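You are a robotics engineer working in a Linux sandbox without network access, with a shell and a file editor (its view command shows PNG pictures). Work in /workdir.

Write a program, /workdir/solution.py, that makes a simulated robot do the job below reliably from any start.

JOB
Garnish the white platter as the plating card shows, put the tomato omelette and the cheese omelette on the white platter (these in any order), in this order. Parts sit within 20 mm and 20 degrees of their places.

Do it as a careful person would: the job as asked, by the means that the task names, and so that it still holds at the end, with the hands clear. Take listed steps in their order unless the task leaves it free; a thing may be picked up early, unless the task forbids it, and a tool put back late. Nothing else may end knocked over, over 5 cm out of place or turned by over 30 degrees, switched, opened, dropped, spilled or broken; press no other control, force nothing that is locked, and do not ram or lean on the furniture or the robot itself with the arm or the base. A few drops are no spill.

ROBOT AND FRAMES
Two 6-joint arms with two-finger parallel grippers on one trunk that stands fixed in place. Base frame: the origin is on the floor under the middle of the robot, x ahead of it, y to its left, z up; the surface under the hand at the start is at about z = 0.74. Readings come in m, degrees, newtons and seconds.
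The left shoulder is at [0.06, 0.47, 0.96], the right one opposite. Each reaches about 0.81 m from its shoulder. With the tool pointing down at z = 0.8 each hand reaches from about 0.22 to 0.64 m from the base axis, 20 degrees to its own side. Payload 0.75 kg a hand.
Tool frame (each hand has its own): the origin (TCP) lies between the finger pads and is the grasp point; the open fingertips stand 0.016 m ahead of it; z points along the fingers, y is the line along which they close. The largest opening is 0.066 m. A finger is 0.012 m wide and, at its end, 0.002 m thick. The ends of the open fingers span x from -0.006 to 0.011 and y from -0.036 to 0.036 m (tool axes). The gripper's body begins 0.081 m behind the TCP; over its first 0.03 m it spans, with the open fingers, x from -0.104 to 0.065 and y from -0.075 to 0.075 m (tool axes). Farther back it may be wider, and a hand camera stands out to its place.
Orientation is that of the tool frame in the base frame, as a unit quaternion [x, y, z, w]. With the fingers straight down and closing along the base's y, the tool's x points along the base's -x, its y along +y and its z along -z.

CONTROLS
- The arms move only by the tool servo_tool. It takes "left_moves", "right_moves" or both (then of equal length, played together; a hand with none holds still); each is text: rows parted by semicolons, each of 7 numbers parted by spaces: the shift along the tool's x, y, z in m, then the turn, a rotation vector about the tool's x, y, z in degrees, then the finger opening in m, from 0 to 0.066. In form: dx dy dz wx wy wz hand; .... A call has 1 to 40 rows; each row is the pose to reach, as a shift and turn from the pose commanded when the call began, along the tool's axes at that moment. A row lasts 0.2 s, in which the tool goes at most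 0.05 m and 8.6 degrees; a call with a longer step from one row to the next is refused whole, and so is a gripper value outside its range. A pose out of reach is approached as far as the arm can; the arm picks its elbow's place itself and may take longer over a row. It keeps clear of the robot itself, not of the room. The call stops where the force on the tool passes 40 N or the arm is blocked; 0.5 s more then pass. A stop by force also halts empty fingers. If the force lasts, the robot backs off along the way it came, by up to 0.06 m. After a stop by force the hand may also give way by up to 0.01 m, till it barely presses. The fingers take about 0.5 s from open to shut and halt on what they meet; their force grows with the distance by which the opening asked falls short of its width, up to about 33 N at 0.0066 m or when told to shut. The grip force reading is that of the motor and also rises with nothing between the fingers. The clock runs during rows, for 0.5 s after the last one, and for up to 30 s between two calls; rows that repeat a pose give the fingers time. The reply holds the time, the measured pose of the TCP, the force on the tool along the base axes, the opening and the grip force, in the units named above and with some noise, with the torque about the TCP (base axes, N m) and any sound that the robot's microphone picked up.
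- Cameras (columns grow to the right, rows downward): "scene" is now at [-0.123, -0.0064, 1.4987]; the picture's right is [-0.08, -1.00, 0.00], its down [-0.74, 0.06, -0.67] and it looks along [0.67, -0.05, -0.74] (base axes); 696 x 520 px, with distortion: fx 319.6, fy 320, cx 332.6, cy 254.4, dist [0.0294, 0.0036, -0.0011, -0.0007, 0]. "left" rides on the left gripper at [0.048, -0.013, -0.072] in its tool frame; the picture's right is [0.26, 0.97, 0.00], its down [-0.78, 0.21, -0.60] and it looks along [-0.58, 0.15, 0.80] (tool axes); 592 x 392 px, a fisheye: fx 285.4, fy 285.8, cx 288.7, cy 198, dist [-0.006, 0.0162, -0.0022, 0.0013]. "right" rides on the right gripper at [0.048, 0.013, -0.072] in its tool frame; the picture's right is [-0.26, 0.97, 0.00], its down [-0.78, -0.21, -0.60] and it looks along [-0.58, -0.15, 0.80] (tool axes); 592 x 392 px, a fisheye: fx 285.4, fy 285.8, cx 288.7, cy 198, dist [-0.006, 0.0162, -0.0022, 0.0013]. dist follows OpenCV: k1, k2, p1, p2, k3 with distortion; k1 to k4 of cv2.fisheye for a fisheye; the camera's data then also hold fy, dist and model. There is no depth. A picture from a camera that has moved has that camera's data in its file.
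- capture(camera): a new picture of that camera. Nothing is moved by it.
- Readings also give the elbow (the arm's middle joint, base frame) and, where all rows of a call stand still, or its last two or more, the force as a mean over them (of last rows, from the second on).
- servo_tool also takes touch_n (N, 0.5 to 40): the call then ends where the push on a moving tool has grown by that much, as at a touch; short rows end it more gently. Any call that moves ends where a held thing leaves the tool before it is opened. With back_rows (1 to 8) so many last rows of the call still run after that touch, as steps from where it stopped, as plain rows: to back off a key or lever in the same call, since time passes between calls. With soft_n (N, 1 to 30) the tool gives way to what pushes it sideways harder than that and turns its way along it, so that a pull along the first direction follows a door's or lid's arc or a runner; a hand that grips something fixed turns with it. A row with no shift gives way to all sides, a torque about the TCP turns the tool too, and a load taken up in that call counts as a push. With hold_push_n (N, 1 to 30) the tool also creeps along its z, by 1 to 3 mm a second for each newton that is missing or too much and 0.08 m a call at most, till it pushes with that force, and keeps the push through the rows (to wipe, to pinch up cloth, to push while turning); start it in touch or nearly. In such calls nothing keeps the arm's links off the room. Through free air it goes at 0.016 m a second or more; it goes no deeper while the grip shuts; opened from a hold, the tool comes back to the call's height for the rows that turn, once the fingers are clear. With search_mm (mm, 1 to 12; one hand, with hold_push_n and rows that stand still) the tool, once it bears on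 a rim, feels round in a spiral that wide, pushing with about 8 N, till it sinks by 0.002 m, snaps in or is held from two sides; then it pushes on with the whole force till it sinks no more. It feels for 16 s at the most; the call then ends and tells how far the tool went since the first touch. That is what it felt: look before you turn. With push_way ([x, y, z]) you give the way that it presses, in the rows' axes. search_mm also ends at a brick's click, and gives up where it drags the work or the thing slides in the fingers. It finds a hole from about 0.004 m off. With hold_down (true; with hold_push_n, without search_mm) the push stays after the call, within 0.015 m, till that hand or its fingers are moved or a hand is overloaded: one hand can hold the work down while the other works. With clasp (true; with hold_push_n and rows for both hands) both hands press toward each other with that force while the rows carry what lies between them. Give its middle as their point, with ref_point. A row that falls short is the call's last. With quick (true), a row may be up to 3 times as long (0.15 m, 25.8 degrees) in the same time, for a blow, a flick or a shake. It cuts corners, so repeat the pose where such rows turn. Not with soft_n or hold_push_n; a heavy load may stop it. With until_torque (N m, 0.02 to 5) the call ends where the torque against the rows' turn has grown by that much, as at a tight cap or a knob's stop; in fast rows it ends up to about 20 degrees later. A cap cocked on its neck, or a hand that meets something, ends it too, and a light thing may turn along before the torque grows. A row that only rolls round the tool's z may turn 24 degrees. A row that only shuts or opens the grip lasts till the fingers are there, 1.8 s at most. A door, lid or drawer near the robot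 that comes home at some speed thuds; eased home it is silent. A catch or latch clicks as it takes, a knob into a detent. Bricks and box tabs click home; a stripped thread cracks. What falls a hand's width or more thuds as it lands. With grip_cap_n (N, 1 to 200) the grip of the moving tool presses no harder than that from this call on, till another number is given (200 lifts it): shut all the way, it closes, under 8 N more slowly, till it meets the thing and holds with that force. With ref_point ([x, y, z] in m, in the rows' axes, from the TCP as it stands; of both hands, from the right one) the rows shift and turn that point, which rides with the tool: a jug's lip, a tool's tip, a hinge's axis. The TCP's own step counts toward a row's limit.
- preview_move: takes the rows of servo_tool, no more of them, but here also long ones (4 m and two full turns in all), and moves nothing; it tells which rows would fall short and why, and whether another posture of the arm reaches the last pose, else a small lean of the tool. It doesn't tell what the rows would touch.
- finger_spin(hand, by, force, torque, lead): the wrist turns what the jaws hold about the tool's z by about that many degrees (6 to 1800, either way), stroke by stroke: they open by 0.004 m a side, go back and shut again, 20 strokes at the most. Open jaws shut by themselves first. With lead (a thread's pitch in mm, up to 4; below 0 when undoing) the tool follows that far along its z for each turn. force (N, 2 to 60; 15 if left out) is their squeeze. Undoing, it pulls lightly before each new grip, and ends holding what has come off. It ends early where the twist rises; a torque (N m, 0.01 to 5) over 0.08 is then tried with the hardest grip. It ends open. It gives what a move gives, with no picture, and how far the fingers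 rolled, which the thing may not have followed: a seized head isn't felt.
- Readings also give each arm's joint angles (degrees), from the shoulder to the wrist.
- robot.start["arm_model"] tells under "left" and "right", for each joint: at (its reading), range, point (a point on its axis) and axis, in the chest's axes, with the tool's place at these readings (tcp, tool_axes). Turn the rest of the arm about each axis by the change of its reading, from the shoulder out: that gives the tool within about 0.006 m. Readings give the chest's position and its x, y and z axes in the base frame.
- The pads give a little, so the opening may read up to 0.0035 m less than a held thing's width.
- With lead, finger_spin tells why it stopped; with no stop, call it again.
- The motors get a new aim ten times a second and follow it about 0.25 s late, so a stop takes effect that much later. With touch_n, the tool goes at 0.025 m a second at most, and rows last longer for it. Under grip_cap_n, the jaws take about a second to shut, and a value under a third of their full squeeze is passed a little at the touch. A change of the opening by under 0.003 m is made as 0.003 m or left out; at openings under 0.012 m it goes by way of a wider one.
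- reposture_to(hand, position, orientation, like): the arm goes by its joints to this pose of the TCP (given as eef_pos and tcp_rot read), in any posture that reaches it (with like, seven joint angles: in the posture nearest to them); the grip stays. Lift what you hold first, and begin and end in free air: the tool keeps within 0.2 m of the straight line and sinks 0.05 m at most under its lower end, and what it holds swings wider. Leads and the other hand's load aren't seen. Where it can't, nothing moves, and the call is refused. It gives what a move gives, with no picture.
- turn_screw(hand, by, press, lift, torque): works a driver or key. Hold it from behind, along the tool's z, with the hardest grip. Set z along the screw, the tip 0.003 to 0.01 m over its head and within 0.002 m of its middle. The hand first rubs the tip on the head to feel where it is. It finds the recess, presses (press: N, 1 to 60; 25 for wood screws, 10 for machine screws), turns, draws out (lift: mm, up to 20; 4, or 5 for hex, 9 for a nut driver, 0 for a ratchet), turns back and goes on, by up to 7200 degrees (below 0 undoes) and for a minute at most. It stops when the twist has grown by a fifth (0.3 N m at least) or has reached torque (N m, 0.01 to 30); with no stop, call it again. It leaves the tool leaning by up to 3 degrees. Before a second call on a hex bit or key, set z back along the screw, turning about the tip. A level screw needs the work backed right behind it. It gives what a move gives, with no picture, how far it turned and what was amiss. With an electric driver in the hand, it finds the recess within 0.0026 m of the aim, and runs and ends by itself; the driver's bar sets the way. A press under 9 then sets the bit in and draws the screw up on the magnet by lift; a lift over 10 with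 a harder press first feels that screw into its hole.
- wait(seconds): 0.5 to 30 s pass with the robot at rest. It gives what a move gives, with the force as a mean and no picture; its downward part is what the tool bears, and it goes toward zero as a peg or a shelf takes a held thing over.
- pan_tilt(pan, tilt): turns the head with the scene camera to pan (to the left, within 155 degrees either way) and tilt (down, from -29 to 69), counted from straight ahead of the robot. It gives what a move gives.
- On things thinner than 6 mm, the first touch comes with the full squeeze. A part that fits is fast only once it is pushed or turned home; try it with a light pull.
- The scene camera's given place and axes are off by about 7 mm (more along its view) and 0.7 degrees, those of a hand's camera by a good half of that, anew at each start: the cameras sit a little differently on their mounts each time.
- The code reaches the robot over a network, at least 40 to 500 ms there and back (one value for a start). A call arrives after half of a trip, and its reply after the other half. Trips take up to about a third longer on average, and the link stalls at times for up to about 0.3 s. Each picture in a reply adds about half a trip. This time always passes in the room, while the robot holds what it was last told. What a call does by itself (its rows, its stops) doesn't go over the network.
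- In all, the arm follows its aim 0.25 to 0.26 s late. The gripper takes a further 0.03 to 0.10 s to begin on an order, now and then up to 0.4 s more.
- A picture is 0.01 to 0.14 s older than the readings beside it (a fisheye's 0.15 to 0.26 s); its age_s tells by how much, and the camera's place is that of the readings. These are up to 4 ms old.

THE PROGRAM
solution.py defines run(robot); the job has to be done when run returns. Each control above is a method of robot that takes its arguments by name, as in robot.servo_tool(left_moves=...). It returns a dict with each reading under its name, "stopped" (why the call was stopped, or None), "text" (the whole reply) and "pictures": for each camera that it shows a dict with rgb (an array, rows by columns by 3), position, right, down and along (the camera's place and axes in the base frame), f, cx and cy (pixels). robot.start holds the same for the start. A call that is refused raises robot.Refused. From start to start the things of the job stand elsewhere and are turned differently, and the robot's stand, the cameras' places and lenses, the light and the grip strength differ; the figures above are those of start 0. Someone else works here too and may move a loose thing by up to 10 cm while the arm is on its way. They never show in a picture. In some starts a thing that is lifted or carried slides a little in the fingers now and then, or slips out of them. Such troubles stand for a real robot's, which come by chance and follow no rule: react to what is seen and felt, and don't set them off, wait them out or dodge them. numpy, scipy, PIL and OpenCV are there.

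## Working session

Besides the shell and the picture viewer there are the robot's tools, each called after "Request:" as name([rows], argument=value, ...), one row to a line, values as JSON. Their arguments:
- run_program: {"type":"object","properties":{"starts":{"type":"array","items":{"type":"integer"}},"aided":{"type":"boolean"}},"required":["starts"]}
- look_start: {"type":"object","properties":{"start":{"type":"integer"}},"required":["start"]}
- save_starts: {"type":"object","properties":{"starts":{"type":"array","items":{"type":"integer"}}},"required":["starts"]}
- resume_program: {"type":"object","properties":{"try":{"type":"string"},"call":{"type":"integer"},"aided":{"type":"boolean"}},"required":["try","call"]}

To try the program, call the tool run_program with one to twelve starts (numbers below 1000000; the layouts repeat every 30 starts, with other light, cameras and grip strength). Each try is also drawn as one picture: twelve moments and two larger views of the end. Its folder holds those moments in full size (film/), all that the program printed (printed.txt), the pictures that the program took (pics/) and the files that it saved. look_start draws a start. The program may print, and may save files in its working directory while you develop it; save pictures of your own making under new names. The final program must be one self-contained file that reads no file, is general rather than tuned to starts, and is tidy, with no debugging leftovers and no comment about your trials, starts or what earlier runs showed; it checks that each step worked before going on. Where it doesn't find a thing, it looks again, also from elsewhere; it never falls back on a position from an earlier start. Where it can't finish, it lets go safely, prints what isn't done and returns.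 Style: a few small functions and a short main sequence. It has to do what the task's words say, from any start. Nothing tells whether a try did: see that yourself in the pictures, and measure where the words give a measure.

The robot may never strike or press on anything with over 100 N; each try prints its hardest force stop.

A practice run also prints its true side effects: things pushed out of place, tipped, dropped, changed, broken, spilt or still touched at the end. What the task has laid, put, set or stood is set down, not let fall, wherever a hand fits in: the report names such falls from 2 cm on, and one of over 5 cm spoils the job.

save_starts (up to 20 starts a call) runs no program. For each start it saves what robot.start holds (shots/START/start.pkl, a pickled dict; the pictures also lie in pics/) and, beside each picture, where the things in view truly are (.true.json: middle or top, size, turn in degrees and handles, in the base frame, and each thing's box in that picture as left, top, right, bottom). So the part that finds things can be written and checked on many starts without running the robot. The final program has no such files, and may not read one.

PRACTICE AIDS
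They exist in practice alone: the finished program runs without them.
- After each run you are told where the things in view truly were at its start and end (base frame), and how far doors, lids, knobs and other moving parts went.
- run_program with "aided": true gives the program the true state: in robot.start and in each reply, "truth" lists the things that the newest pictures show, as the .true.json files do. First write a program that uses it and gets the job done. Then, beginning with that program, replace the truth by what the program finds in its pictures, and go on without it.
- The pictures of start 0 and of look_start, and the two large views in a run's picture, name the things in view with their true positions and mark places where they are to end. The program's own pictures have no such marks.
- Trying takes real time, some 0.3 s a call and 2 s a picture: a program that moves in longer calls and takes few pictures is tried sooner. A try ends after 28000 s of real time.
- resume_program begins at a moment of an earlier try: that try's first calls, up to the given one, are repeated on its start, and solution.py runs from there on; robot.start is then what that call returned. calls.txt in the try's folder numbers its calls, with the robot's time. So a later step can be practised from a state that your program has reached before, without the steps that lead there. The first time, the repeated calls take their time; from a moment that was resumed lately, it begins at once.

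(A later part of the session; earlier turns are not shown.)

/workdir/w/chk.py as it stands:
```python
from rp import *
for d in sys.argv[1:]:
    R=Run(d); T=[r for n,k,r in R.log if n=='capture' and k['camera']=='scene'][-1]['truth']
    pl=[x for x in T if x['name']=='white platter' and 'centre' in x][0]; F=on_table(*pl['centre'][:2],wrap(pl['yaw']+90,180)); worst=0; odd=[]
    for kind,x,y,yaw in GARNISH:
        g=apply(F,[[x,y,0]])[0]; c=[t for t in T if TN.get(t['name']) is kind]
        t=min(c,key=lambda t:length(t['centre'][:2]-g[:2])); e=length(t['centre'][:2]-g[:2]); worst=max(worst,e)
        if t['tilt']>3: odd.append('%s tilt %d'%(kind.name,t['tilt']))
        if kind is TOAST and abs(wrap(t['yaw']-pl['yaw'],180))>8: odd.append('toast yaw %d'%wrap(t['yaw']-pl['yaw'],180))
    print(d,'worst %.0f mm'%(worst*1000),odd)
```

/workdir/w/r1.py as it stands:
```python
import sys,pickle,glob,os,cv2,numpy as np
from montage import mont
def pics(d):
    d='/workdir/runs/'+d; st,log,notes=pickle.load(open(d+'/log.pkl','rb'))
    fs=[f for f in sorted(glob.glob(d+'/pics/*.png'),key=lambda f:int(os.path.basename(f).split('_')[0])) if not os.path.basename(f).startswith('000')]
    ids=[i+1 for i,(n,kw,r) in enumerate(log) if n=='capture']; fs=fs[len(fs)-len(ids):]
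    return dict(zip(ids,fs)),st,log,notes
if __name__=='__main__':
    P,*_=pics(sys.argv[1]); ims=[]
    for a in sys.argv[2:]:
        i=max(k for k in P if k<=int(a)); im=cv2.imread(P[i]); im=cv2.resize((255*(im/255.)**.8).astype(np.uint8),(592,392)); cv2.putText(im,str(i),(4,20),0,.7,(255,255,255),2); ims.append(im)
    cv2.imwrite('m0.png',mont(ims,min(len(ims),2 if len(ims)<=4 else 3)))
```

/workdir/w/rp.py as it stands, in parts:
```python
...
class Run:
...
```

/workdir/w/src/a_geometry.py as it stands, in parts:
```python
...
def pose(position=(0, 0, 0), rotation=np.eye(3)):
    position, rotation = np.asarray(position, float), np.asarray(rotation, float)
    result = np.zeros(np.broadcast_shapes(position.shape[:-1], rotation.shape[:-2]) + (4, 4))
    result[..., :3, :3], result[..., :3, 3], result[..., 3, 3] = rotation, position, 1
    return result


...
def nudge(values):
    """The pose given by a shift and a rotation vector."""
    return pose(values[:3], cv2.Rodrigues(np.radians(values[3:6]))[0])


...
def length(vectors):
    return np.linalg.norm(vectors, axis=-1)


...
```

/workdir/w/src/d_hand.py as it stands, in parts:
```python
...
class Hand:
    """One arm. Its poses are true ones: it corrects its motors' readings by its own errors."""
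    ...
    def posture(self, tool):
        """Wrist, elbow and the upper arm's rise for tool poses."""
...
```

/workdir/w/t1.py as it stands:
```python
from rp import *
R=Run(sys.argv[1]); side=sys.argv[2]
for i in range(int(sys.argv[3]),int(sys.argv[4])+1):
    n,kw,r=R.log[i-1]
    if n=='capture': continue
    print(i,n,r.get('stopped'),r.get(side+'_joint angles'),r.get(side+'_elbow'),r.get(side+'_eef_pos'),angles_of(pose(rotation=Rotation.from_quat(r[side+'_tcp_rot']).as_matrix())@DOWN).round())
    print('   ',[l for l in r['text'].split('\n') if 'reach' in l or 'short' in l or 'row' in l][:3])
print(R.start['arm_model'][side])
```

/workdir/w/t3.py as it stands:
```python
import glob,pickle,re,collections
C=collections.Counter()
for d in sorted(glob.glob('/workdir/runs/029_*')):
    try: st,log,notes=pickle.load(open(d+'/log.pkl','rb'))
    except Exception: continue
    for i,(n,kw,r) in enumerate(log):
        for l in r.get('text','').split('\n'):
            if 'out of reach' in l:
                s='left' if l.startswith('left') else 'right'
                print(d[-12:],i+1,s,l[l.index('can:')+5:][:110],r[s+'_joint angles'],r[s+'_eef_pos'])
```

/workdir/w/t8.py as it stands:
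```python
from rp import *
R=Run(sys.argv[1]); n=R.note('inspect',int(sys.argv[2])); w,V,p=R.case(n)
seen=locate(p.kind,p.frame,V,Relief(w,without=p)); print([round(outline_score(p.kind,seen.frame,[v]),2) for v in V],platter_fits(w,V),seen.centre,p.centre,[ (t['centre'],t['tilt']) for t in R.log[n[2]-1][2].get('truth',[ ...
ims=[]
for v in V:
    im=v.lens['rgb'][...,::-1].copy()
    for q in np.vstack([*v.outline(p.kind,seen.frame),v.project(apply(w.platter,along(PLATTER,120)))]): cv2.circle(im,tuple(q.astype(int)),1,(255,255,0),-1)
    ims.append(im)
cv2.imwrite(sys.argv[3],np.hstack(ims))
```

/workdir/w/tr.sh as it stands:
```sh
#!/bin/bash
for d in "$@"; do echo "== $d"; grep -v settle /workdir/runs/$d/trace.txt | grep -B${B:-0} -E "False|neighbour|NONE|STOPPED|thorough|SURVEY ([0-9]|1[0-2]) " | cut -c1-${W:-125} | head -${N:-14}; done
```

Request:
run_program(starts=[300,301,302,303,305,306,307,308,309,310], aided=true)

```text
start 300: the program ran to its end; ended at 1170 s after 625 calls; force stops 0; side effects: none; picture: runs/030_start300/film.png
truly, at the start (base frame, m): white platter middle [0.511, -0.075, 0.748], turned -88.0 degrees; tomato slice middle [0.403, -0.294, 0.758], turned 80.0 degrees; tomato slice middle [0.436, -0.54, 0.746], turned 120.0 degrees; tomato slice middle [0.507, -0.385, 0.758], turned 140.0 degrees; tomato slice middle [0.503, -0.307, 0.758], turned -70.0 degrees; grilled mushroom middle [0.498, -0.454, 0.762], turned 28.0 degrees; grilled mushroom middle [0.672, -0.418, 0.762], turned 164.0 degrees; grilled mushroom middle [0.64, -0.492, 0.755], turned -148.0 degrees; toast triangle middle [0.593, -0.321, 0.759], turned -100.0 degrees; toast triangle middle [0.418, -0.39, 0.759], turned -161.0 degrees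; blue relish pot middle [0.715, -0.513, 0.753], turned 85.0 degrees; parsley tuft middle [0.775, -0.395, 0.751], turned -32.0 degrees; tomato omelette middle [0.555, 0.297, 0.787]; white platter top [0.511, -0.075, 0.746], turned -88.0 degrees; cheese omelette middle [0.555, 0.193, 0.788]; green garnish board middle [0.555, -0.375, 0.746], turned -90.0 degrees
truly, at the end (base frame, m): white platter middle [0.51, -0.075, 0.748], turned -88.0 degrees; tomato slice middle [0.532, 0.04, 0.752], turned 144.0 degrees; tomato slice middle [0.432, 0.037, 0.752], turned 149.0 degrees; tomato slice middle [0.484, 0.039, 0.752], turned 130.0 degrees; tomato slice middle [0.581, 0.041, 0.752], turned -111.0 degrees; grilled mushroom middle [0.484, -0.19, 0.756], turned 36.0 degrees; grilled mushroom middle [0.53, -0.191, 0.756], turned 160.0 degrees; grilled mushroom middle [0.435, -0.193, 0.756], turned -47.0 degrees; toast triangle middle [0.589, -0.031, 0.753], turned 89.0 degrees; toast triangle middle [0.59, -0.113, 0.753], turned 91.0 degrees; blue relish pot middle [0.584, -0.184, 0.759], turned 114.0 degrees; parsley tuft middle [0.426, -0.078, 0.757], turned -32.0 degrees; tomato omelette middle [0.506, -0.029, 0.757]; white platter top [0.51, -0.075, 0.746], turned -88.0 degrees; cheese omelette middle [0.503, -0.106, 0.757]; stoneware mixing bowl middle [0.52, 0.65, 0.945], turned 90.0 degrees
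truly, parts that move: omelette iron lid turns from 0 (shut) to 104 (open) degrees: 104 at the start, 104 to 104 on the way, 104 at the end
The platter is ready.
calls 625 {'survey': 5, 'pick_up': 14, 'put_down': 13} 912s 333 MB

start 301: the program ran to its end; ended at 1107 s after 584 calls; force stops 0; side effects: none; picture: runs/030_start301/film.png
truly, at the start (base frame, m): white platter middle [0.407, -0.017, 0.748], turned -94.0 degrees; tomato slice middle [0.33, -0.305, 0.758], turned -90.0 degrees; tomato slice middle [0.62, -0.516, 0.746], turned -179.0 degrees; tomato slice middle [0.29, -0.409, 0.756], turned 26.0 degrees; tomato slice middle [0.777, -0.362, 0.746], turned -126.0 degrees; grilled mushroom middle [0.304, -0.503, 0.75], turned -84.0 degrees; grilled mushroom middle [0.399, -0.238, 0.75], turned -33.0 degrees; grilled mushroom middle [0.362, -0.499, 0.75], turned -87.0 degrees; toast triangle middle [0.514, -0.533, 0.747], turned 137.0 degrees; toast triangle middle [0.582, -0.288, 0.759], turned -110.0 degrees; blue relish pot middle [0.471, -0.308, 0.765], turned -163.0 degrees; parsley tuft middle [0.4, -0.316, 0.763], turned 71.0 degrees; tomato omelette middle [0.455, 0.296, 0.787]; white platter top [0.407, -0.017, 0.746], turned -94.0 degrees; cheese omelette middle [0.455, 0.193, 0.788]; omelette iron lid middle [0.559, 0.245, 0.876], turned to 104.0 degrees (shut 0.0, open 104.0)
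truly, at the end (base frame, m): white platter middle [0.408, -0.017, 0.748], turned -94.0 degrees; tomato slice middle [0.491, 0.091, 0.752], turned -15.0 degrees; tomato slice middle [0.342, 0.1, 0.752], turned 162.0 degrees; tomato slice middle [0.439, 0.093, 0.752], turned -86.0 degrees; tomato slice middle [0.39, 0.097, 0.752], turned -104.0 degrees; grilled mushroom middle [0.32, -0.128, 0.756], turned -115.0 degrees; grilled mushroom middle [0.414, -0.135, 0.756], turned -78.0 degrees; grilled mushroom middle [0.367, -0.131, 0.756], turned -152.0 degrees; toast triangle middle [0.482, -0.063, 0.753], turned 85.0 degrees; toast triangle middle [0.49, 0.017, 0.753], turned 85.0 degrees; blue relish pot middle [0.469, -0.134, 0.759], turned -167.0 degrees; parsley tuft middle [0.322, -0.013, 0.757], turned 53.0 degrees; tomato omelette middle [0.41, 0.027, 0.757]; white platter top [0.408, -0.017, 0.746], turned -94.0 degrees; cheese omelette middle [0.394, -0.048, 0.757]; stoneware mixing bowl middle [0.42, 0.65, 0.945], turned 90.0 degrees
truly, parts that move: omelette iron lid turns from 0 (shut) to 104 (open) degrees: 104 at the start, 104 to 104 on the way, 104 at the end
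The platter is ready.
calls 584 {'survey': 5, 'pick_up': 13, 'put_down': 13} 863s 345 MB

start 302: the program ran to its end; ended at 966 s after 565 calls; force stops 0; side effects: none; picture: runs/030_start302/film.png
truly, at the start (base frame, m): white platter middle [0.415, -0.076, 0.748], turned -87.0 degrees; tomato slice middle [0.322, -0.531, 0.746], turned 18.0 degrees; tomato slice middle [0.314, -0.348, 0.758], turned 71.0 degrees; tomato slice middle [0.329, -0.445, 0.758], turned 0.0 degrees; tomato slice middle [0.402, -0.356, 0.758], turned -53.0 degrees; grilled mushroom middle [0.487, -0.328, 0.762], turned 122.0 degrees; grilled mushroom middle [0.435, -0.443, 0.762], turned -97.0 degrees; grilled mushroom middle [0.577, -0.531, 0.75], turned -158.0 degrees; toast triangle middle [0.524, -0.458, 0.759], turned -8.0 degrees; toast triangle middle [0.649, -0.378, 0.747], turned 111.0 degrees; blue relish pot middle [0.419, -0.535, 0.753], turned 154.0 degrees; parsley tuft middle [0.517, -0.52, 0.751], turned 131.0 degrees; tomato omelette middle [0.455, 0.296, 0.787]; white platter top [0.415, -0.076, 0.746], turned -87.0 degrees; cheese omelette middle [0.455, 0.193, 0.788]; green garnish board middle [0.455, -0.375, 0.746], turned -90.0 degrees
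truly, at the end (base frame, m): white platter middle [0.415, -0.077, 0.748], turned -87.0 degrees; tomato slice middle [0.333, 0.031, 0.752], turned 8.0 degrees; tomato slice middle [0.435, 0.038, 0.752], turned 128.0 degrees; tomato slice middle [0.385, 0.035, 0.752], turned -24.0 degrees; tomato slice middle [0.482, 0.04, 0.752], turned -75.0 degrees; grilled mushroom middle [0.435, -0.195, 0.756], turned 126.0 degrees; grilled mushroom middle [0.389, -0.195, 0.756], turned -99.0 degrees; grilled mushroom middle [0.341, -0.198, 0.756], turned -148.0 degrees; toast triangle middle [0.494, -0.114, 0.753], turned 92.0 degrees; toast triangle middle [0.491, -0.035, 0.753], turned 93.0 degrees; blue relish pot middle [0.49, -0.186, 0.759], turned 146.0 degrees; parsley tuft middle [0.329, -0.085, 0.757], turned 106.0 degrees; tomato omelette middle [0.411, -0.034, 0.757]; white platter top [0.415, -0.077, 0.746], turned -87.0 degrees; cheese omelette middle [0.404, -0.108, 0.757]; stoneware mixing bowl middle [0.42, 0.65, 0.945], turned 90.0 degrees
truly, parts that move: omelette iron lid turns from 0 (shut) to 104 (open) degrees: 104 at the start, 104 to 104 on the way, 104 at the end
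The platter is ready.
calls 565 {'survey': 4, 'pick_up': 14, 'put_down': 13} 809s 337 MB

start 303: the program ran to its end; ended at 942 s after 533 calls; force stops 0; side effects: none; picture: runs/030_start303/film.png
truly, at the start (base frame, m): white platter middle [0.42, -0.07, 0.748], turned -90.0 degrees; tomato slice middle [0.606, -0.394, 0.753], turned -5.0 degrees; tomato slice middle [0.317, -0.539, 0.746], turned 110.0 degrees; tomato slice middle [0.272, -0.424, 0.758], turned -64.0 degrees; tomato slice middle [0.324, -0.462, 0.758], turned -90.0 degrees; grilled mushroom middle [0.4, -0.33, 0.762], turned 137.0 degrees; grilled mushroom middle [0.381, -0.545, 0.75], turned -10.0 degrees; grilled mushroom middle [0.568, -0.534, 0.75], turned -85.0 degrees; toast triangle middle [0.49, -0.445, 0.759], turned -107.0 degrees; toast triangle middle [0.566, -0.303, 0.759], turned 139.0 degrees; blue relish pot middle [0.485, -0.54, 0.753], turned 58.0 degrees; parsley tuft middle [0.645, -0.476, 0.751], turned 48.0 degrees; tomato omelette middle [0.455, 0.296, 0.787]; white platter top [0.42, -0.07, 0.746], turned -90.0 degrees; cheese omelette middle [0.455, 0.193, 0.788]; green garnish board middle [0.432, -0.381, 0.746], turned -91.0 degrees
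truly, at the end (base frame, m): white platter middle [0.42, -0.068, 0.748], turned -90.0 degrees; tomato slice middle [0.494, 0.045, 0.752], turned 1.0 degrees; tomato slice middle [0.345, 0.044, 0.752], turned 100.0 degrees; tomato slice middle [0.446, 0.042, 0.752], turned -164.0 degrees; tomato slice middle [0.395, 0.043, 0.752], turned -122.0 degrees; grilled mushroom middle [0.437, -0.186, 0.756], turned 138.0 degrees; grilled mushroom middle [0.391, -0.185, 0.756], turned 7.0 degrees; grilled mushroom middle [0.341, -0.186, 0.756], turned -92.0 degrees; toast triangle middle [0.5, -0.11, 0.753], turned 90.0 degrees; toast triangle middle [0.498, -0.032, 0.753], turned 90.0 degrees; blue relish pot middle [0.491, -0.182, 0.759], turned 57.0 degrees; parsley tuft middle [0.336, -0.069, 0.757], turned 32.0 degrees; tomato omelette middle [0.416, -0.025, 0.757]; white platter top [0.42, -0.068, 0.746], turned -90.0 degrees; cheese omelette middle [0.409, -0.1, 0.758]; stoneware mixing bowl middle [0.42, 0.65, 0.945], turned 90.0 degrees
truly, parts that move: omelette iron lid turns from 0 (shut) to 104 (open) degrees: 104 at the start, 104 to 104 on the way, 104 at the end
The platter is ready.
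calls 533 {'survey': 4, 'pick_up': 13, 'put_down': 13} 762s 332 MB

start 305: the program ran to its end; ended at 1010 s after 499 calls; force stops 0; side effects: none; picture: runs/030_start305/film.png
truly, at the start (base frame, m): white platter middle [0.42, -0.07, 0.748], turned -90.0 degrees; tomato slice middle [0.313, -0.316, 0.758], turned 166.0 degrees; tomato slice middle [0.303, -0.554, 0.746], turned -109.0 degrees; tomato slice middle [0.27, -0.396, 0.755], turned 66.0 degrees; tomato slice middle [0.382, -0.299, 0.758], turned -68.0 degrees; grilled mushroom middle [0.344, -0.379, 0.762], turned -173.0 degrees; grilled mushroom middle [0.555, -0.536, 0.75], turned -54.0 degrees; grilled mushroom middle [0.497, -0.434, 0.762], turned -103.0 degrees; toast triangle middle [0.424, -0.529, 0.747], turned 17.0 degrees; toast triangle middle [0.55, -0.296, 0.759], turned -108.0 degrees; blue relish pot middle [0.347, -0.439, 0.765], turned -10.0 degrees; parsley tuft middle [0.608, -0.382, 0.757], turned 150.0 degrees; tomato omelette middle [0.455, 0.296, 0.787]; white platter top [0.42, -0.07, 0.746], turned -90.0 degrees; cheese omelette middle [0.455, 0.193, 0.788]; green garnish board middle [0.436, -0.366, 0.746], turned -88.0 degrees
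truly, at the end (base frame, m): white platter middle [0.42, -0.07, 0.748], turned -90.0 degrees; tomato slice middle [0.446, 0.045, 0.752], turned -143.0 degrees; tomato slice middle [0.344, 0.042, 0.752], turned -127.0 degrees; tomato slice middle [0.397, 0.042, 0.752], turned 43.0 degrees; tomato slice middle [0.496, 0.044, 0.752], turned 9.0 degrees; grilled mushroom middle [0.437, -0.186, 0.756], turned -174.0 degrees; grilled mushroom middle [0.342, -0.186, 0.756], turned -42.0 degrees; grilled mushroom middle [0.389, -0.187, 0.756], turned -98.0 degrees; toast triangle middle [0.5, -0.112, 0.753], turned 90.0 degrees; toast triangle middle [0.5, -0.03, 0.753], turned 89.0 degrees; blue relish pot middle [0.492, -0.182, 0.759], turned -24.0 degrees; parsley tuft middle [0.334, -0.07, 0.757], turned 159.0 degrees; tomato omelette middle [0.417, -0.027, 0.757]; white platter top [0.42, -0.07, 0.746], turned -90.0 degrees; cheese omelette middle [0.409, -0.102, 0.757]; stoneware mixing bowl middle [0.42, 0.65, 0.945], turned 90.0 degrees
truly, parts that move: omelette iron lid turns from 0 (shut) to 104 (open) degrees: 104 at the start, 104 to 104 on the way, 104 at the end
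The platter is ready.
calls 499 {'survey': 3, 'pick_up': 13, 'put_down': 13} 726s 341 MB

start 306: the program ran to its end; ended at 996 s after 550 calls; force stops 0; side effects: none; picture: runs/030_start306/film.png
truly, at the start (base frame, m): white platter middle [0.407, -0.052, 0.748], turned -86.0 degrees; tomato slice middle [0.284, -0.282, 0.754], turned 174.0 degrees; tomato slice middle [0.289, -0.453, 0.756], turned 80.0 degrees; tomato slice middle [0.585, -0.525, 0.746], turned 119.0 degrees; tomato slice middle [0.448, -0.552, 0.746], turned 85.0 degrees; grilled mushroom middle [0.659, -0.454, 0.75], turned 156.0 degrees; grilled mushroom middle [0.592, -0.385, 0.762], turned -177.0 degrees; grilled mushroom middle [0.386, -0.383, 0.762], turned 75.0 degrees; toast triangle middle [0.355, -0.513, 0.747], turned 1.0 degrees; toast triangle middle [0.525, -0.318, 0.759], turned 18.0 degrees; blue relish pot middle [0.482, -0.434, 0.765], turned 92.0 degrees; parsley tuft middle [0.313, -0.36, 0.763], turned -103.0 degrees; tomato omelette middle [0.455, 0.297, 0.787]; white platter top [0.407, -0.052, 0.746], turned -86.0 degrees; cheese omelette middle [0.455, 0.193, 0.788]; omelette iron lid middle [0.559, 0.245, 0.876], turned to 104.0 degrees (shut 0.0, open 104.0)
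truly, at the end (base frame, m): white platter middle [0.406, -0.053, 0.748], turned -85.0 degrees; tomato slice middle [0.475, 0.069, 0.752], turned 72.0 degrees; tomato slice middle [0.424, 0.064, 0.752], turned -23.0 degrees; tomato slice middle [0.325, 0.057, 0.752], turned 111.0 degrees; tomato slice middle [0.374, 0.059, 0.752], turned 90.0 degrees; grilled mushroom middle [0.335, -0.174, 0.756], turned 159.0 degrees; grilled mushroom middle [0.386, -0.17, 0.756], turned 180.0 degrees; grilled mushroom middle [0.434, -0.166, 0.756], turned 91.0 degrees; toast triangle middle [0.489, -0.085, 0.753], turned 94.0 degrees; toast triangle middle [0.485, -0.004, 0.753], turned 93.0 degrees; blue relish pot middle [0.487, -0.158, 0.759], turned 90.0 degrees; parsley tuft middle [0.323, -0.058, 0.757], turned -115.0 degrees; tomato omelette middle [0.403, -0.009, 0.757]; white platter top [0.406, -0.053, 0.746], turned -85.0 degrees; cheese omelette middle [0.399, -0.084, 0.757]; stoneware mixing bowl middle [0.42, 0.65, 0.945], turned 90.0 degrees
truly, parts that move: omelette iron lid turns from 0 (shut) to 104 (open) degrees: 104 at the start, 104 to 104 on the way, 104 at the end
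The platter is ready.
calls 550 {'survey': 3, 'pick_up': 15, 'put_down': 15} 793s 329 MB

start 307: the program ran to its end; ended at 863 s after 519 calls; force stops 0; side effects: none; picture: runs/030_start307/film.png
truly, at the start (base frame, m): white platter middle [0.397, -0.068, 0.748], turned -90.0 degrees; tomato slice middle [0.499, -0.484, 0.755], turned -44.0 degrees; tomato slice middle [0.558, -0.302, 0.758], turned -160.0 degrees; tomato slice middle [0.376, -0.375, 0.758], turned 66.0 degrees; tomato slice middle [0.404, -0.301, 0.758], turned -72.0 degrees; grilled mushroom middle [0.559, -0.169, 0.75], turned 91.0 degrees; grilled mushroom middle [0.529, -0.413, 0.762], turned -172.0 degrees; grilled mushroom middle [0.389, -0.531, 0.75], turned -31.0 degrees; toast triangle middle [0.475, -0.326, 0.759], turned -84.0 degrees; toast triangle middle [0.623, -0.502, 0.751], turned 165.0 degrees; blue relish pot middle [0.645, -0.42, 0.753], turned 162.0 degrees; parsley tuft middle [0.677, -0.352, 0.751], turned 21.0 degrees; tomato omelette middle [0.455, 0.297, 0.787]; white platter top [0.397, -0.068, 0.746], turned -90.0 degrees; cheese omelette middle [0.455, 0.193, 0.788]; green garnish board middle [0.454, -0.37, 0.746], turned -92.0 degrees
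truly, at the end (base frame, m): white platter middle [0.397, -0.068, 0.748], turned -90.0 degrees; tomato slice middle [0.322, 0.045, 0.752], turned -63.0 degrees; tomato slice middle [0.421, 0.046, 0.752], turned -150.0 degrees; tomato slice middle [0.373, 0.047, 0.752], turned 31.0 degrees; tomato slice middle [0.472, 0.046, 0.752], turned -13.0 degrees; grilled mushroom middle [0.41, -0.186, 0.756], turned 60.0 degrees; grilled mushroom middle [0.365, -0.186, 0.756], turned -171.0 degrees; grilled mushroom middle [0.32, -0.185, 0.756], turned -20.0 degrees; toast triangle middle [0.476, -0.029, 0.753], turned 90.0 degrees; toast triangle middle [0.478, -0.11, 0.753], turned 90.0 degrees; blue relish pot middle [0.468, -0.181, 0.759], turned 164.0 degrees; parsley tuft middle [0.313, -0.068, 0.757], turned 25.0 degrees; tomato omelette middle [0.394, -0.021, 0.757]; white platter top [0.397, -0.068, 0.746], turned -90.0 degrees; cheese omelette middle [0.391, -0.1, 0.758]; stoneware mixing bowl middle [0.42, 0.65, 0.945], turned 90.0 degrees
truly, parts that move: omelette iron lid turns from 0 (shut) to 104 (open) degrees: 104 at the start, 104 to 104 on the way, 104 at the end
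The platter is ready.
calls 519 {'survey': 3, 'pick_up': 13, 'put_down': 13} 674s 357 MB

start 308: the program ran to its end; ended at 1111 s after 565 calls; force stops 0; side effects: none; picture: runs/030_start308/film.png
truly, at the start (base frame, m): white platter middle [0.42, -0.051, 0.748], turned 90.0 degrees; tomato slice middle [0.315, -0.318, 0.758], turned -2.0 degrees; tomato slice middle [0.282, -0.418, 0.754], turned 132.0 degrees; tomato slice middle [0.358, -0.534, 0.746], turned 31.0 degrees; tomato slice middle [0.391, -0.344, 0.758], turned -5.0 degrees; grilled mushroom middle [0.538, -0.296, 0.762], turned -19.0 degrees; grilled mushroom middle [0.589, -0.52, 0.75], turned 102.0 degrees; grilled mushroom middle [0.387, -0.283, 0.762], turned 77.0 degrees; toast triangle middle [0.509, -0.364, 0.759], turned -155.0 degrees; toast triangle middle [0.657, -0.39, 0.747], turned -165.0 degrees; blue relish pot middle [0.489, -0.544, 0.753], turned -6.0 degrees; parsley tuft middle [0.657, -0.461, 0.751], turned 115.0 degrees; tomato omelette middle [0.455, 0.296, 0.787]; white platter top [0.42, -0.051, 0.746], turned 90.0 degrees; cheese omelette middle [0.455, 0.193, 0.788]; green garnish board middle [0.455, -0.375, 0.746], turned -90.0 degrees
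truly, at the end (base frame, m): white platter middle [0.42, -0.05, 0.748], turned 90.0 degrees; tomato slice middle [0.449, 0.064, 0.752], turned 55.0 degrees; tomato slice middle [0.397, 0.064, 0.752], turned 166.0 degrees; tomato slice middle [0.347, 0.061, 0.752], turned 23.0 degrees; tomato slice middle [0.497, 0.064, 0.752], turned -35.0 degrees; grilled mushroom middle [0.435, -0.168, 0.756], turned -7.0 degrees; grilled mushroom middle [0.341, -0.168, 0.756], turned 82.0 degrees; grilled mushroom middle [0.389, -0.168, 0.756], turned 81.0 degrees; toast triangle middle [0.5, -0.012, 0.753], turned 89.0 degrees; toast triangle middle [0.5, -0.09, 0.753], turned 90.0 degrees; blue relish pot middle [0.491, -0.164, 0.759], turned 6.0 degrees; parsley tuft middle [0.334, -0.052, 0.757], turned 118.0 degrees; tomato omelette middle [0.414, -0.005, 0.757]; white platter top [0.42, -0.05, 0.746], turned -90.0 degrees; cheese omelette middle [0.406, -0.081, 0.757]; stoneware mixing bowl middle [0.42, 0.65, 0.945], turned 90.0 degrees
truly, parts that move: omelette iron lid turns from 0 (shut) to 104 (open) degrees: 104 at the start, 104 to 104 on the way, 104 at the end
The platter is ready.
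calls 565 {'survey': 4, 'pick_up': 13, 'put_down': 13} 861s 347 MB

start 309: the program ran to its end; ended at 885 s after 492 calls; force stops 0; side effects: none; picture: runs/030_start309/film.png
truly, at the start (base frame, m): white platter middle [0.42, -0.07, 0.748], turned -90.0 degrees; tomato slice middle [0.446, -0.556, 0.746], turned 135.0 degrees; tomato slice middle [0.301, -0.268, 0.757], turned 8.0 degrees; tomato slice middle [0.335, -0.564, 0.746], turned -134.0 degrees; tomato slice middle [0.301, -0.356, 0.758], turned 122.0 degrees; grilled mushroom middle [0.607, -0.288, 0.762], turned 34.0 degrees; grilled mushroom middle [0.506, -0.273, 0.762], turned -41.0 degrees; grilled mushroom middle [0.611, -0.354, 0.762], turned 149.0 degrees; toast triangle middle [0.551, -0.531, 0.747], turned -73.0 degrees; toast triangle middle [0.651, -0.447, 0.751], turned -23.0 degrees; blue relish pot middle [0.547, -0.445, 0.765], turned -90.0 degrees; parsley tuft middle [0.495, -0.342, 0.763], turned -125.0 degrees; tomato omelette middle [0.455, 0.297, 0.787]; white platter top [0.42, -0.07, 0.746], turned -90.0 degrees; cheese omelette middle [0.455, 0.193, 0.788]; omelette iron lid middle [0.559, 0.245, 0.876], turned to 104.0 degrees (shut 0.0, open 104.0)
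truly, at the end (base frame, m): white platter middle [0.42, -0.07, 0.748], turned -90.0 degrees; tomato slice middle [0.395, 0.043, 0.752], turned 151.0 degrees; tomato slice middle [0.495, 0.045, 0.752], turned -58.0 degrees; tomato slice middle [0.344, 0.043, 0.752], turned -125.0 degrees; tomato slice middle [0.446, 0.044, 0.752], turned 80.0 degrees; grilled mushroom middle [0.388, -0.187, 0.756], turned 101.0 degrees; grilled mushroom middle [0.436, -0.186, 0.756], turned -42.0 degrees; grilled mushroom middle [0.341, -0.186, 0.756], turned -171.0 degrees; toast triangle middle [0.5, -0.11, 0.753], turned 90.0 degrees; toast triangle middle [0.5, -0.029, 0.753], turned 90.0 degrees; blue relish pot middle [0.491, -0.182, 0.759], turned -80.0 degrees; parsley tuft middle [0.335, -0.069, 0.757], turned -139.0 degrees; tomato omelette middle [0.419, -0.025, 0.757]; white platter top [0.42, -0.07, 0.746], turned -90.0 degrees; cheese omelette middle [0.412, -0.103, 0.757]; stoneware mixing bowl middle [0.42, 0.65, 0.945], turned 90.0 degrees
truly, parts that move: omelette iron lid turns from 0 (shut) to 104 (open) degrees: 104 at the start, 104 to 104 on the way, 104 at the end
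The platter is ready.
calls 492 {'survey': 3, 'pick_up': 13, 'put_down': 13} 702s 322 MB

start 310: the program ran to its end; ended at 975 s after 540 calls; force stops 0; side effects: none; picture: runs/030_start310/film.png
truly, at the start (base frame, m): white platter middle [0.409, -0.048, 0.748], turned -95.0 degrees; tomato slice middle [0.425, -0.537, 0.746], turned -8.0 degrees; tomato slice middle [0.302, -0.361, 0.758], turned 51.0 degrees; tomato slice middle [0.332, -0.577, 0.746], turned 43.0 degrees; tomato slice middle [0.388, -0.309, 0.758], turned 92.0 degrees; grilled mushroom middle [0.398, -0.431, 0.762], turned -112.0 degrees; grilled mushroom middle [0.329, -0.447, 0.762], turned 21.0 degrees; grilled mushroom middle [0.304, -0.278, 0.762], turned -80.0 degrees; toast triangle middle [0.648, -0.465, 0.747], turned 120.0 degrees; toast triangle middle [0.59, -0.304, 0.759], turned -5.0 degrees; blue relish pot middle [0.541, -0.493, 0.761], turned -7.0 degrees; parsley tuft middle [0.492, -0.384, 0.763], turned 39.0 degrees; tomato omelette middle [0.455, 0.296, 0.787]; white platter top [0.409, -0.048, 0.746], turned -95.0 degrees; cheese omelette middle [0.455, 0.193, 0.788]; green garnish board middle [0.455, -0.375, 0.746], turned -90.0 degrees
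truly, at the end (base frame, m): white platter middle [0.409, -0.048, 0.748], turned -95.0 degrees; tomato slice middle [0.393, 0.067, 0.752], turned -14.0 degrees; tomato slice middle [0.444, 0.064, 0.752], turned 14.0 degrees; tomato slice middle [0.345, 0.072, 0.752], turned 141.0 degrees; tomato slice middle [0.494, 0.058, 0.752], turned 56.0 degrees; grilled mushroom middle [0.367, -0.162, 0.756], turned -114.0 degrees; grilled mushroom middle [0.323, -0.157, 0.756], turned 27.0 degrees; grilled mushroom middle [0.414, -0.166, 0.756], turned -73.0 degrees; toast triangle middle [0.484, -0.095, 0.753], turned 84.0 degrees; toast triangle middle [0.491, -0.016, 0.753], turned 84.0 degrees; blue relish pot middle [0.469, -0.166, 0.759], turned -59.0 degrees; parsley tuft middle [0.325, -0.042, 0.757], turned 30.0 degrees; tomato omelette middle [0.412, -0.005, 0.757]; white platter top [0.409, -0.048, 0.746], turned -95.0 degrees; cheese omelette middle [0.395, -0.078, 0.758]; stoneware mixing bowl middle [0.42, 0.65, 0.945], turned 90.0 degrees
truly, parts that move: omelette iron lid turns from 0 (shut) to 104 (open) degrees: 104 at the start, 104 to 104 on the way, 104 at the end
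The platter is ready.
calls 540 {'survey': 4, 'pick_up': 13, 'put_down': 13} 812s 344 MB
```

```bash
cd /workdir/w; R=$(cd ../runs; ls -d 030_*); python chk.py $R; B=1 ./tr.sh $R; sed -i 's/029_/030_/' t3.py; python t3.py | cut -c1-200
```

```text
030_start300 worst 4 mm []
030_start301 worst 4 mm []
030_start302 worst 4 mm []
030_start303 worst 5 mm []
030_start305 worst 2 mm []
030_start306 worst 5 mm []
030_start307 worst 3 mm []
030_start308 worst 4 mm []
030_start309 worst 2 mm []
030_start310 worst 3 mm []
== 030_start300
 217 inspect toast triangle True 0.93 [ 587 -112  753] t0 y-89
 221     neighbour mushroom 0.00 [ 667 -416  764] t0 y1
 221 inspect relish pot False 0.86 [ 713 -512  757] t0 y3
--
 393   plan r c1.8 pick [ 767 -397  762] [13 40  0] o51 | place [ 2 40  0] o41 goal [421 -77 757] t0 y1
 395   pick False open 52.7 width 31.0
== 030_start301
  87   put True
  92 inspect tomato slice False 0.91 [443  99 752] t0 y41
--
 134 inspect tomato slice True 0.90 [ 785 -354  748] t0 y-1
 134   plan thorough r c5.4 pick [ 772 -359  760] [19 48  0] o63 | place [41 40  0] o53 goal [396 101 752] t0 y40
--
 185   put True
 190 inspect tomato slice False 0.92 [346 105 752] t0 y40
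== 030_start302
  97     hover 0.06 [-0.2 -0.7 -0.1]
  97   pick False open 63.0 width 43.2
== 030_start303
  39 SURVEY 13 [ 0.4217 -0.0759 -0.6348] rel1.01 par0.92 tom0.91 tom0.99 tom0.86 tom0.85 ome0.69 ome0.67 toa0.96 toa0.96 mus0
  43 inspect tomato slice False 0.85 [ 604 -402  752] t20 y4
== 030_start305
== 030_start306
  63   put True
  67     neighbour omelette 0.37 [452 201 786] t0 y144
--
  81   pick True open 13.8 width 43.2
  84   put False
--
  99   pick True open 16.3 width 43.2
 102   put False
== 030_start307
== 030_start308
  69 inspect tomato slice True 0.89 [495  62 752] t0 y43
  73     neighbour mushroom 0.02 [ 386 -285  762] t0 y1
  73 inspect tomato slice False 0.97 [ 312 -320  759] t0 y-1
== 030_start309
== 030_start310
 265 inspect mushroom True 0.82 [ 419 -166  756] t0 y25
 271     neighbour parsley tuft 0.00 [ 498 -383  762] t0 y0
 271 inspect mushroom False 0.92 [ 405 -430  764] t0 y-2
```

```bash
cd /workdir/w; python t1.py 030_start300 right 392 396 | cut -c1-220 | head -8; sed -n '/^  6[37] /,/^ 14/p' ../runs/030_start306/trace.txt | grep -v settle | cut -c1-150 | head -22; python t8.py 030_start301 92 a.png;  python t8.py 030_start301 190 b.png; python t8.py 030_start303 43 c.png; python -c "
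import cv2,numpy as np; cv2.imwrite('m0.png',np.vstack([cv2.imread(x+'.png') for x in 'ab']))"
```

```text
392 wait None [1.1, 67.5, 0.0, 25.2, 16.0, 57.4, -34.5] [0.36, -0.4641, 1.02] [0.7587, -0.4097, 0.8394] [31. 33. -3.]
    []
394 servo_tool None [4.4, 67.4, 0.0, 42.5, 9.0, 31.7, -14.2] [0.3589, -0.447, 1.0199] [0.7631, -0.3997, 0.7632] [13. 39. -0.]
    []
395 wait None [4.4, 67.4, 0.0, 42.6, 9.0, 31.6, -14.3] [0.3589, -0.447, 1.0199] [0.7632, -0.3996, 0.7632] [13. 39. -1.]
    []
396 servo_tool None [9.0, -23.5, 0.0, 125.6, -1.6, 75.3, 9.3] [-0.004, -0.4799, 1.259] [0.2954, -0.4383, 0.9964] [ 0.  3. -1.]
    []
  63   put True
  67     neighbour omelette 0.37 [452 201 786] t0 y144
  67 inspect tomato slice True 0.88 [470  76 752] t0 y47
  71 inspect tomato slice True 0.79 [ 291 -449  756] t0 y4
  71   plan r c2.1 pick [ 291 -452  773] [80 24  0] o63 | place [35 24  0] o53 goal [418  69 752] t0 y35
  75     hover 0.55 [ 0.2 -0.  -0.1]
  81   pick True open 13.8 width 43.2
  84   put False
  88 inspect tomato slice True 0.79 [ 286 -447  755] t0 y6
  88   plan r c3.1 pick [ 286 -447  772] [81 16  0] o63 | place [50 16  0] o53 goal [418  69 752] t0 y50
  91     hover 0.66 [ 0.1 -0.3 -0.2]
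  99   pick True open 16.3 width 43.2
 102   put False
 106 inspect tomato slice True 0.90 [ 282 -447  753] t19 y1
 106   plan r c4.3 pick [ 285 -447  766] [ 2 -5  1] o63 | place [-100  -24    0] o49 goal [418  69 752] t0 y-99
 110     hover 0.96 [-0.1  0.1 -0.1]
 117   pick True open 37.8 width 43.2
 125   put True
 129 inspect tomato slice True 0.89 [419  69 752] t0 y-99
 133 inspect tomato slice True 0.97 [ 452 -546  746] t0 y-1
 133   plan r c0.6 pick [ 452 -546  761] [29 16  0] o63 | place [35 16  0] o53 goal [369  64 752] t0 y35
 136     hover 1.01 [ 0.6  0.7 -0.4]
[np.float64(0.35), np.float64(0.99)] True [0.44338852 0.09956192 0.75252361] [0.44259369 0.09912121 0.7525    ] [([0.491, 0.091, 0.752], 0), ([0.62, -0.516, 0.746], 0), ([0.439, 0.093, 0.752], 0), ([0.777, -0.362, 0.746], 0)]
[np.float64(0.43), np.float64(1.02)] True [0.34775621 0.10371429 0.75130132] [0.34579373 0.10451846 0.7525    ] [([0.491, 0.091, 0.752], 0), ([0.342, 0.1, 0.752], 0), ([0.439, 0.093, 0.752], 0), ([0.39, 0.097, 0.752], 0)]
[np.float64(0.95), np.float64(-0.04)] True [ 0.6285848  -0.40245214  0.74573198] [ 0.60408648 -0.40192503  0.75214175] [([0.697, -0.396, 0.746], 0), ([0.317, -0.539, 0.746], 0), ([0.272, -0.424, 0.758], 0), ([0.324, -0.462, 0.758], 0)]
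```

View /workdir/w/m0.png

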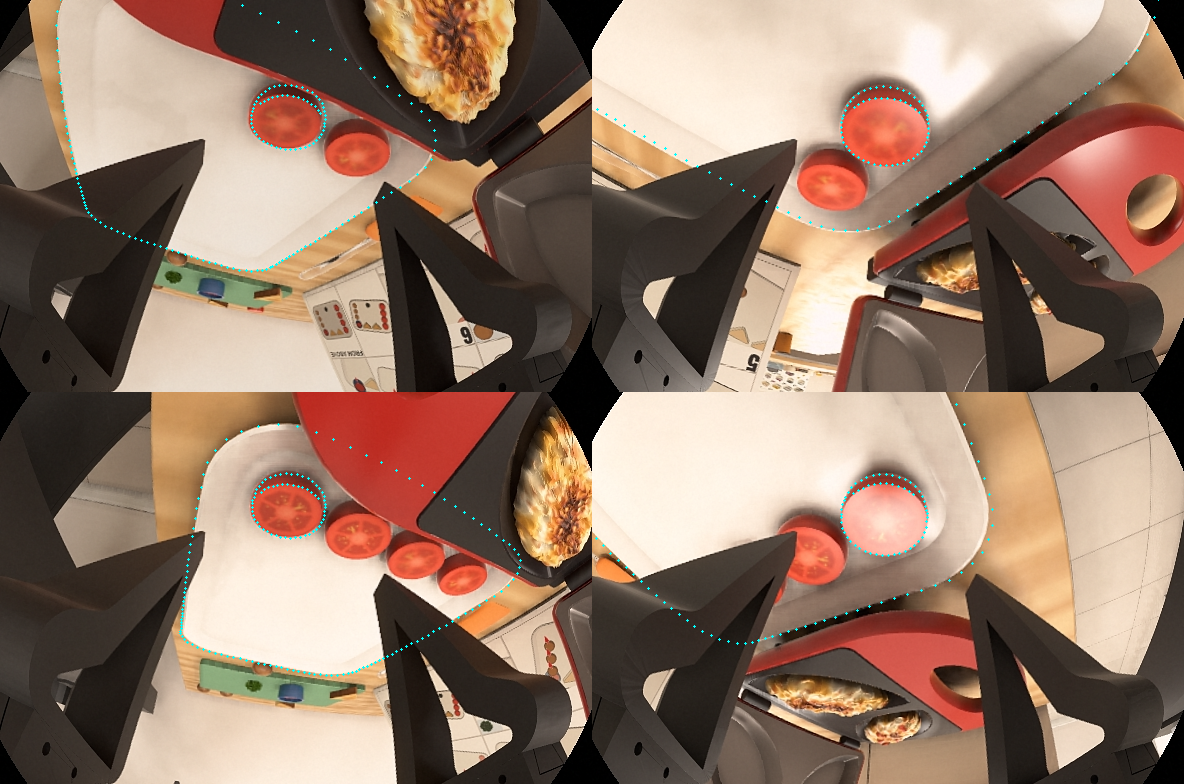

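```bash
cd /workdir/w; cat > t9.py <<'E'
from rp import *
def track(R,side):
    """robot's presumed command (never reset unless stopped) and the program's aim"""
    rd=lambda r:pose(r[side+'_eef_pos'],Rotation.from_quat(r[side+'_tcp_rot']).as_matrix())
    aim=rd(R.start); out=[]
    for i,(n,kw,r) in enumerate(R.log):
        if n=='servo_tool' and side+'_moves' in kw:
            v=np.array(kw[side+'_moves'].split(';')[-1].split(),float); aim=aim@nudge(v[:6]); q=rd(r)
            far=length(aim[:3,3]-q[:3,3])>.035
            out.append((i+1,aim.copy(),q,r,far))
            if r['stopped'] or far: aim=q
    return out
if __name__=='__main__':
    R=Run(sys.argv[1]); side=sys.argv[2]; h=Hand(R,side)
    for i,a,q,r,far in track(R,side):
        if int(sys.argv[3])<=i<=int(sys.argv[4]): print(i,(a[:3,3]*1000).round(),((q-a)[:3,3]*1000).round(),'span %.3f'%length(h.posture(a)[0]-h.shoulder),'rise %.1f'%h.posture(a)[2],r[side+'_joint angles'][1:4:2],r[side+'_contact_force'],far,r['stopped'],[l[:120] for l in r['text'].split('\n') if 'reach' in l or 'commanded' in l])
E
python t9.py 030_start300 right 385 400; python t9.py 027_start120 right 36 56;  python t9.py 025_start239 right 180 204
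```

```text
385 [ 413. -206.  822.] [ 1. -0. -4.] span 0.369 rise 59.2 [20.4, 115.7] [3.9, 3.7, -2.2] False None []
387 [ 432. -202.  814.] [-1.  0.  2.] span 0.428 rise 51.3 [27.0, 101.6] [-3.4, -2.3, 0.8] False None []
389 [ 728. -363.  819.] [-0.  2.  0.] span 0.584 rise 17.1 [62.0, 41.2] [-8.7, -2.4, 2.7] False None []
391 [ 750. -410.  802.] [ 9.  1. 37.] span 0.599 rise 9.9 [67.4, 25.3] [-26.6, 0.4, 6.4] True None []
394 [ 771. -394.  798.] [ -8.  -5. -35.] span 0.583 rise 14.4 [67.4, 42.5] [-0.3, -1.2, 5.3] True None []
396 [ 295. -439.  999.] [-0.  1. -2.] span 0.331 rise 102.0 [-23.5, 125.6] [3.5, 0.9, 0.3] False None []
36 [ 498. -497.  910.] [ 0.  0. -8.] span 0.464 rise 58.4 [21.6, 90.9] [5.3, -0.4, -0.6] False None []
38 [ 447. -376.  942.] [ 2. -2. -5.] span 0.453 rise 64.8 [15.0, 94.2] [4.2, 1.0, -0.8] False None []
40 [ 734. -368.  823.] [ 2.  0. 12.] span 0.599 rise 11.4 [67.7, 25.0] [-15.0, -3.8, 2.7] False None []
42 [ 752. -395.  797.] [ -5.   1. -21.] span 0.590 rise 13.5 [67.5, 36.1] [0.5, 0.4, -1.9] False None []
44 [ 749. -411.  802.] [ 5.  2. 20.] span 0.598 rise 10.3 [67.9, 27.2] [-20.1, 0.3, 5.5] False None []
46 [ 296. -440.  999.] [461.  32. -87.] span 0.331 rise 102.0 [65.8, 15.0] [-11.6, 0.4, 6.1] True None ['right hand out of reach, approached as far as the arm can: row 4 (row 4: joint 2 at its end (1 is at the shoulder); shor']
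50 [ 296. -440.  999.] [ 403.   23. -242.] span 0.331 rise 102.0 [65.1, 41.9] [5.5, -0.1, -4.1] True stopped in row 5 (right hand): the force on the tool passed its limit at 40 N (the readings are from after the stop); the commanded pose is now the measured one ['stopped in row 5 (right hand): the force on the tool passed its limit at 40 N (the readings are from after the stop); th']
54 [ 296. -440.  999.] [-0. -4.  7.] span 0.331 rise 102.0 [-25.5, 125.4] [2.8, 0.8, 1.2] False None []
180 [ 578. -209.  792.] [ 0. -0. -0.] span 0.513 rise 33.7 [45.2, 75.3] [-0.4, -0.4, 0.4] False None []
181 [ 579. -210.  842.] [ -4.  -2. -15.] span 0.519 rise 38.3 [41.7, 74.0] [1.0, 0.5, -3.1] False None []
182 [ 672. -391.  827.] [-1.  1.  3.] span 0.560 rise 27.4 [50.9, 56.5] [-8.0, -2.1, 0.6] False None []
184 [ 692. -418.  803.] [-0.  1.  2.] span 0.600 rise 12.0 [66.3, 28.3] [-6.3, 0.8, 1.0] False None []
186 [ 297. -442.  998.] [ 393.   25. -136.] span 0.334 rise 101.2 [66.4, 17.3] [-4.2, -0.1, 0.1] True None ['right hand out of reach, approached as far as the arm can: row 3 (row 3: joint 2 at its end (1 is at the shoulder); shor']
190 [ 297. -442.  998.] [ 392.   25. -131.] span 0.334 rise 101.1 [66.8, 15.5] [0.3, -0.2, -1.6] True None ['right hand out of reach, approached as far as the arm can: row 2 (row 2: the arm is stretched; short by 0.014 m and 0.0 ']
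194 [ 297. -442.  998.] [ 390.   25. -126.] span 0.334 rise 101.1 [65.9, 16.2] [6.3, 0.7, -0.9] True None ['right hand out of reach, approached as far as the arm can: row 2 (row 2: the arm is stretched; short by 0.011 m and 0.0 ']
198 [ 297. -442.  998.] [ 388.   24. -116.] span 0.334 rise 101.1 [64.4, 17.2] [-0.8, -0.3, -0.9] True None ['right hand out of reach, approached as far as the arm can: row 2 (row 2: the arm is stretched; short by 0.008 m and 0.0 ']
202 [ 297. -442.  998.] [1. 1. 4.] span 0.334 rise 101.1 [-23.8, 124.8] [3.7, 0.6, 0.4] False None []
```

```bash
cd /workdir/w; cat > t10.py <<'E'
from t9 import *
import glob
A=[]
for d in sorted(glob.glob('/workdir/runs/02[69]_*')+glob.glob('/workdir/runs/030_*')):
    R=Run(d.split('/')[-1])
    for side in ('left','right'):
        h=Hand(R,side)
        for i,a,q,r,far in track(R,side):
            rows=R.log[i-1][1][side+'_moves'].count(';')+1
            nxt=R.log[i][0] if i<len(R.log) else ''
            if not r['stopped'] and 'out of reach' not in r['text'] and rows>=5 and nxt=='capture': A.append((length(h.posture(a)[0]-h.shoulder),(q-a)[2,3]*1000,length((q-a)[:2,3])*1000,a[2,3]))
A=np.array(A)
for lo,hi in((0,.4),(.4,.5),(.5,.55),(.55,.57),(.57,.58),(.58,.59),(.59,.61)):
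    m=(A[:,0]>lo)&(A[:,0]<=hi); print(lo,hi,m.sum(),np.percentile(A[m,1],[0,1,10,50,90,99,100]).round(),np.percentile(A[m,2],[50,99,100]).round())
E
python t10.py
```

```text
0 0.4 871 [-11.  -8.  -6.  -2.   3.   5.   6.] [3. 6. 7.]
0.4 0.5 1402 [-18. -14. -10.  -2.   4.   7.   8.] [2. 6. 8.]
0.5 0.55 644 [-19. -16. -13.  -0.   3.   6.   7.] [2. 6. 6.]
0.55 0.57 262 [-20. -18. -13.   1.   3.   5.   5.] [2. 6. 9.]
0.57 0.58 113 [-22. -21. -17.  -0.   3.   4.   5.] [2. 6. 7.]
0.58 0.59 120 [-22. -22. -16.  -1.   2.   4.   6.] [2. 7. 7.]
0.59 0.61 204 [-22. -16.  -3.  -0.   3.   5.   9.] [2. 5. 6.]
```

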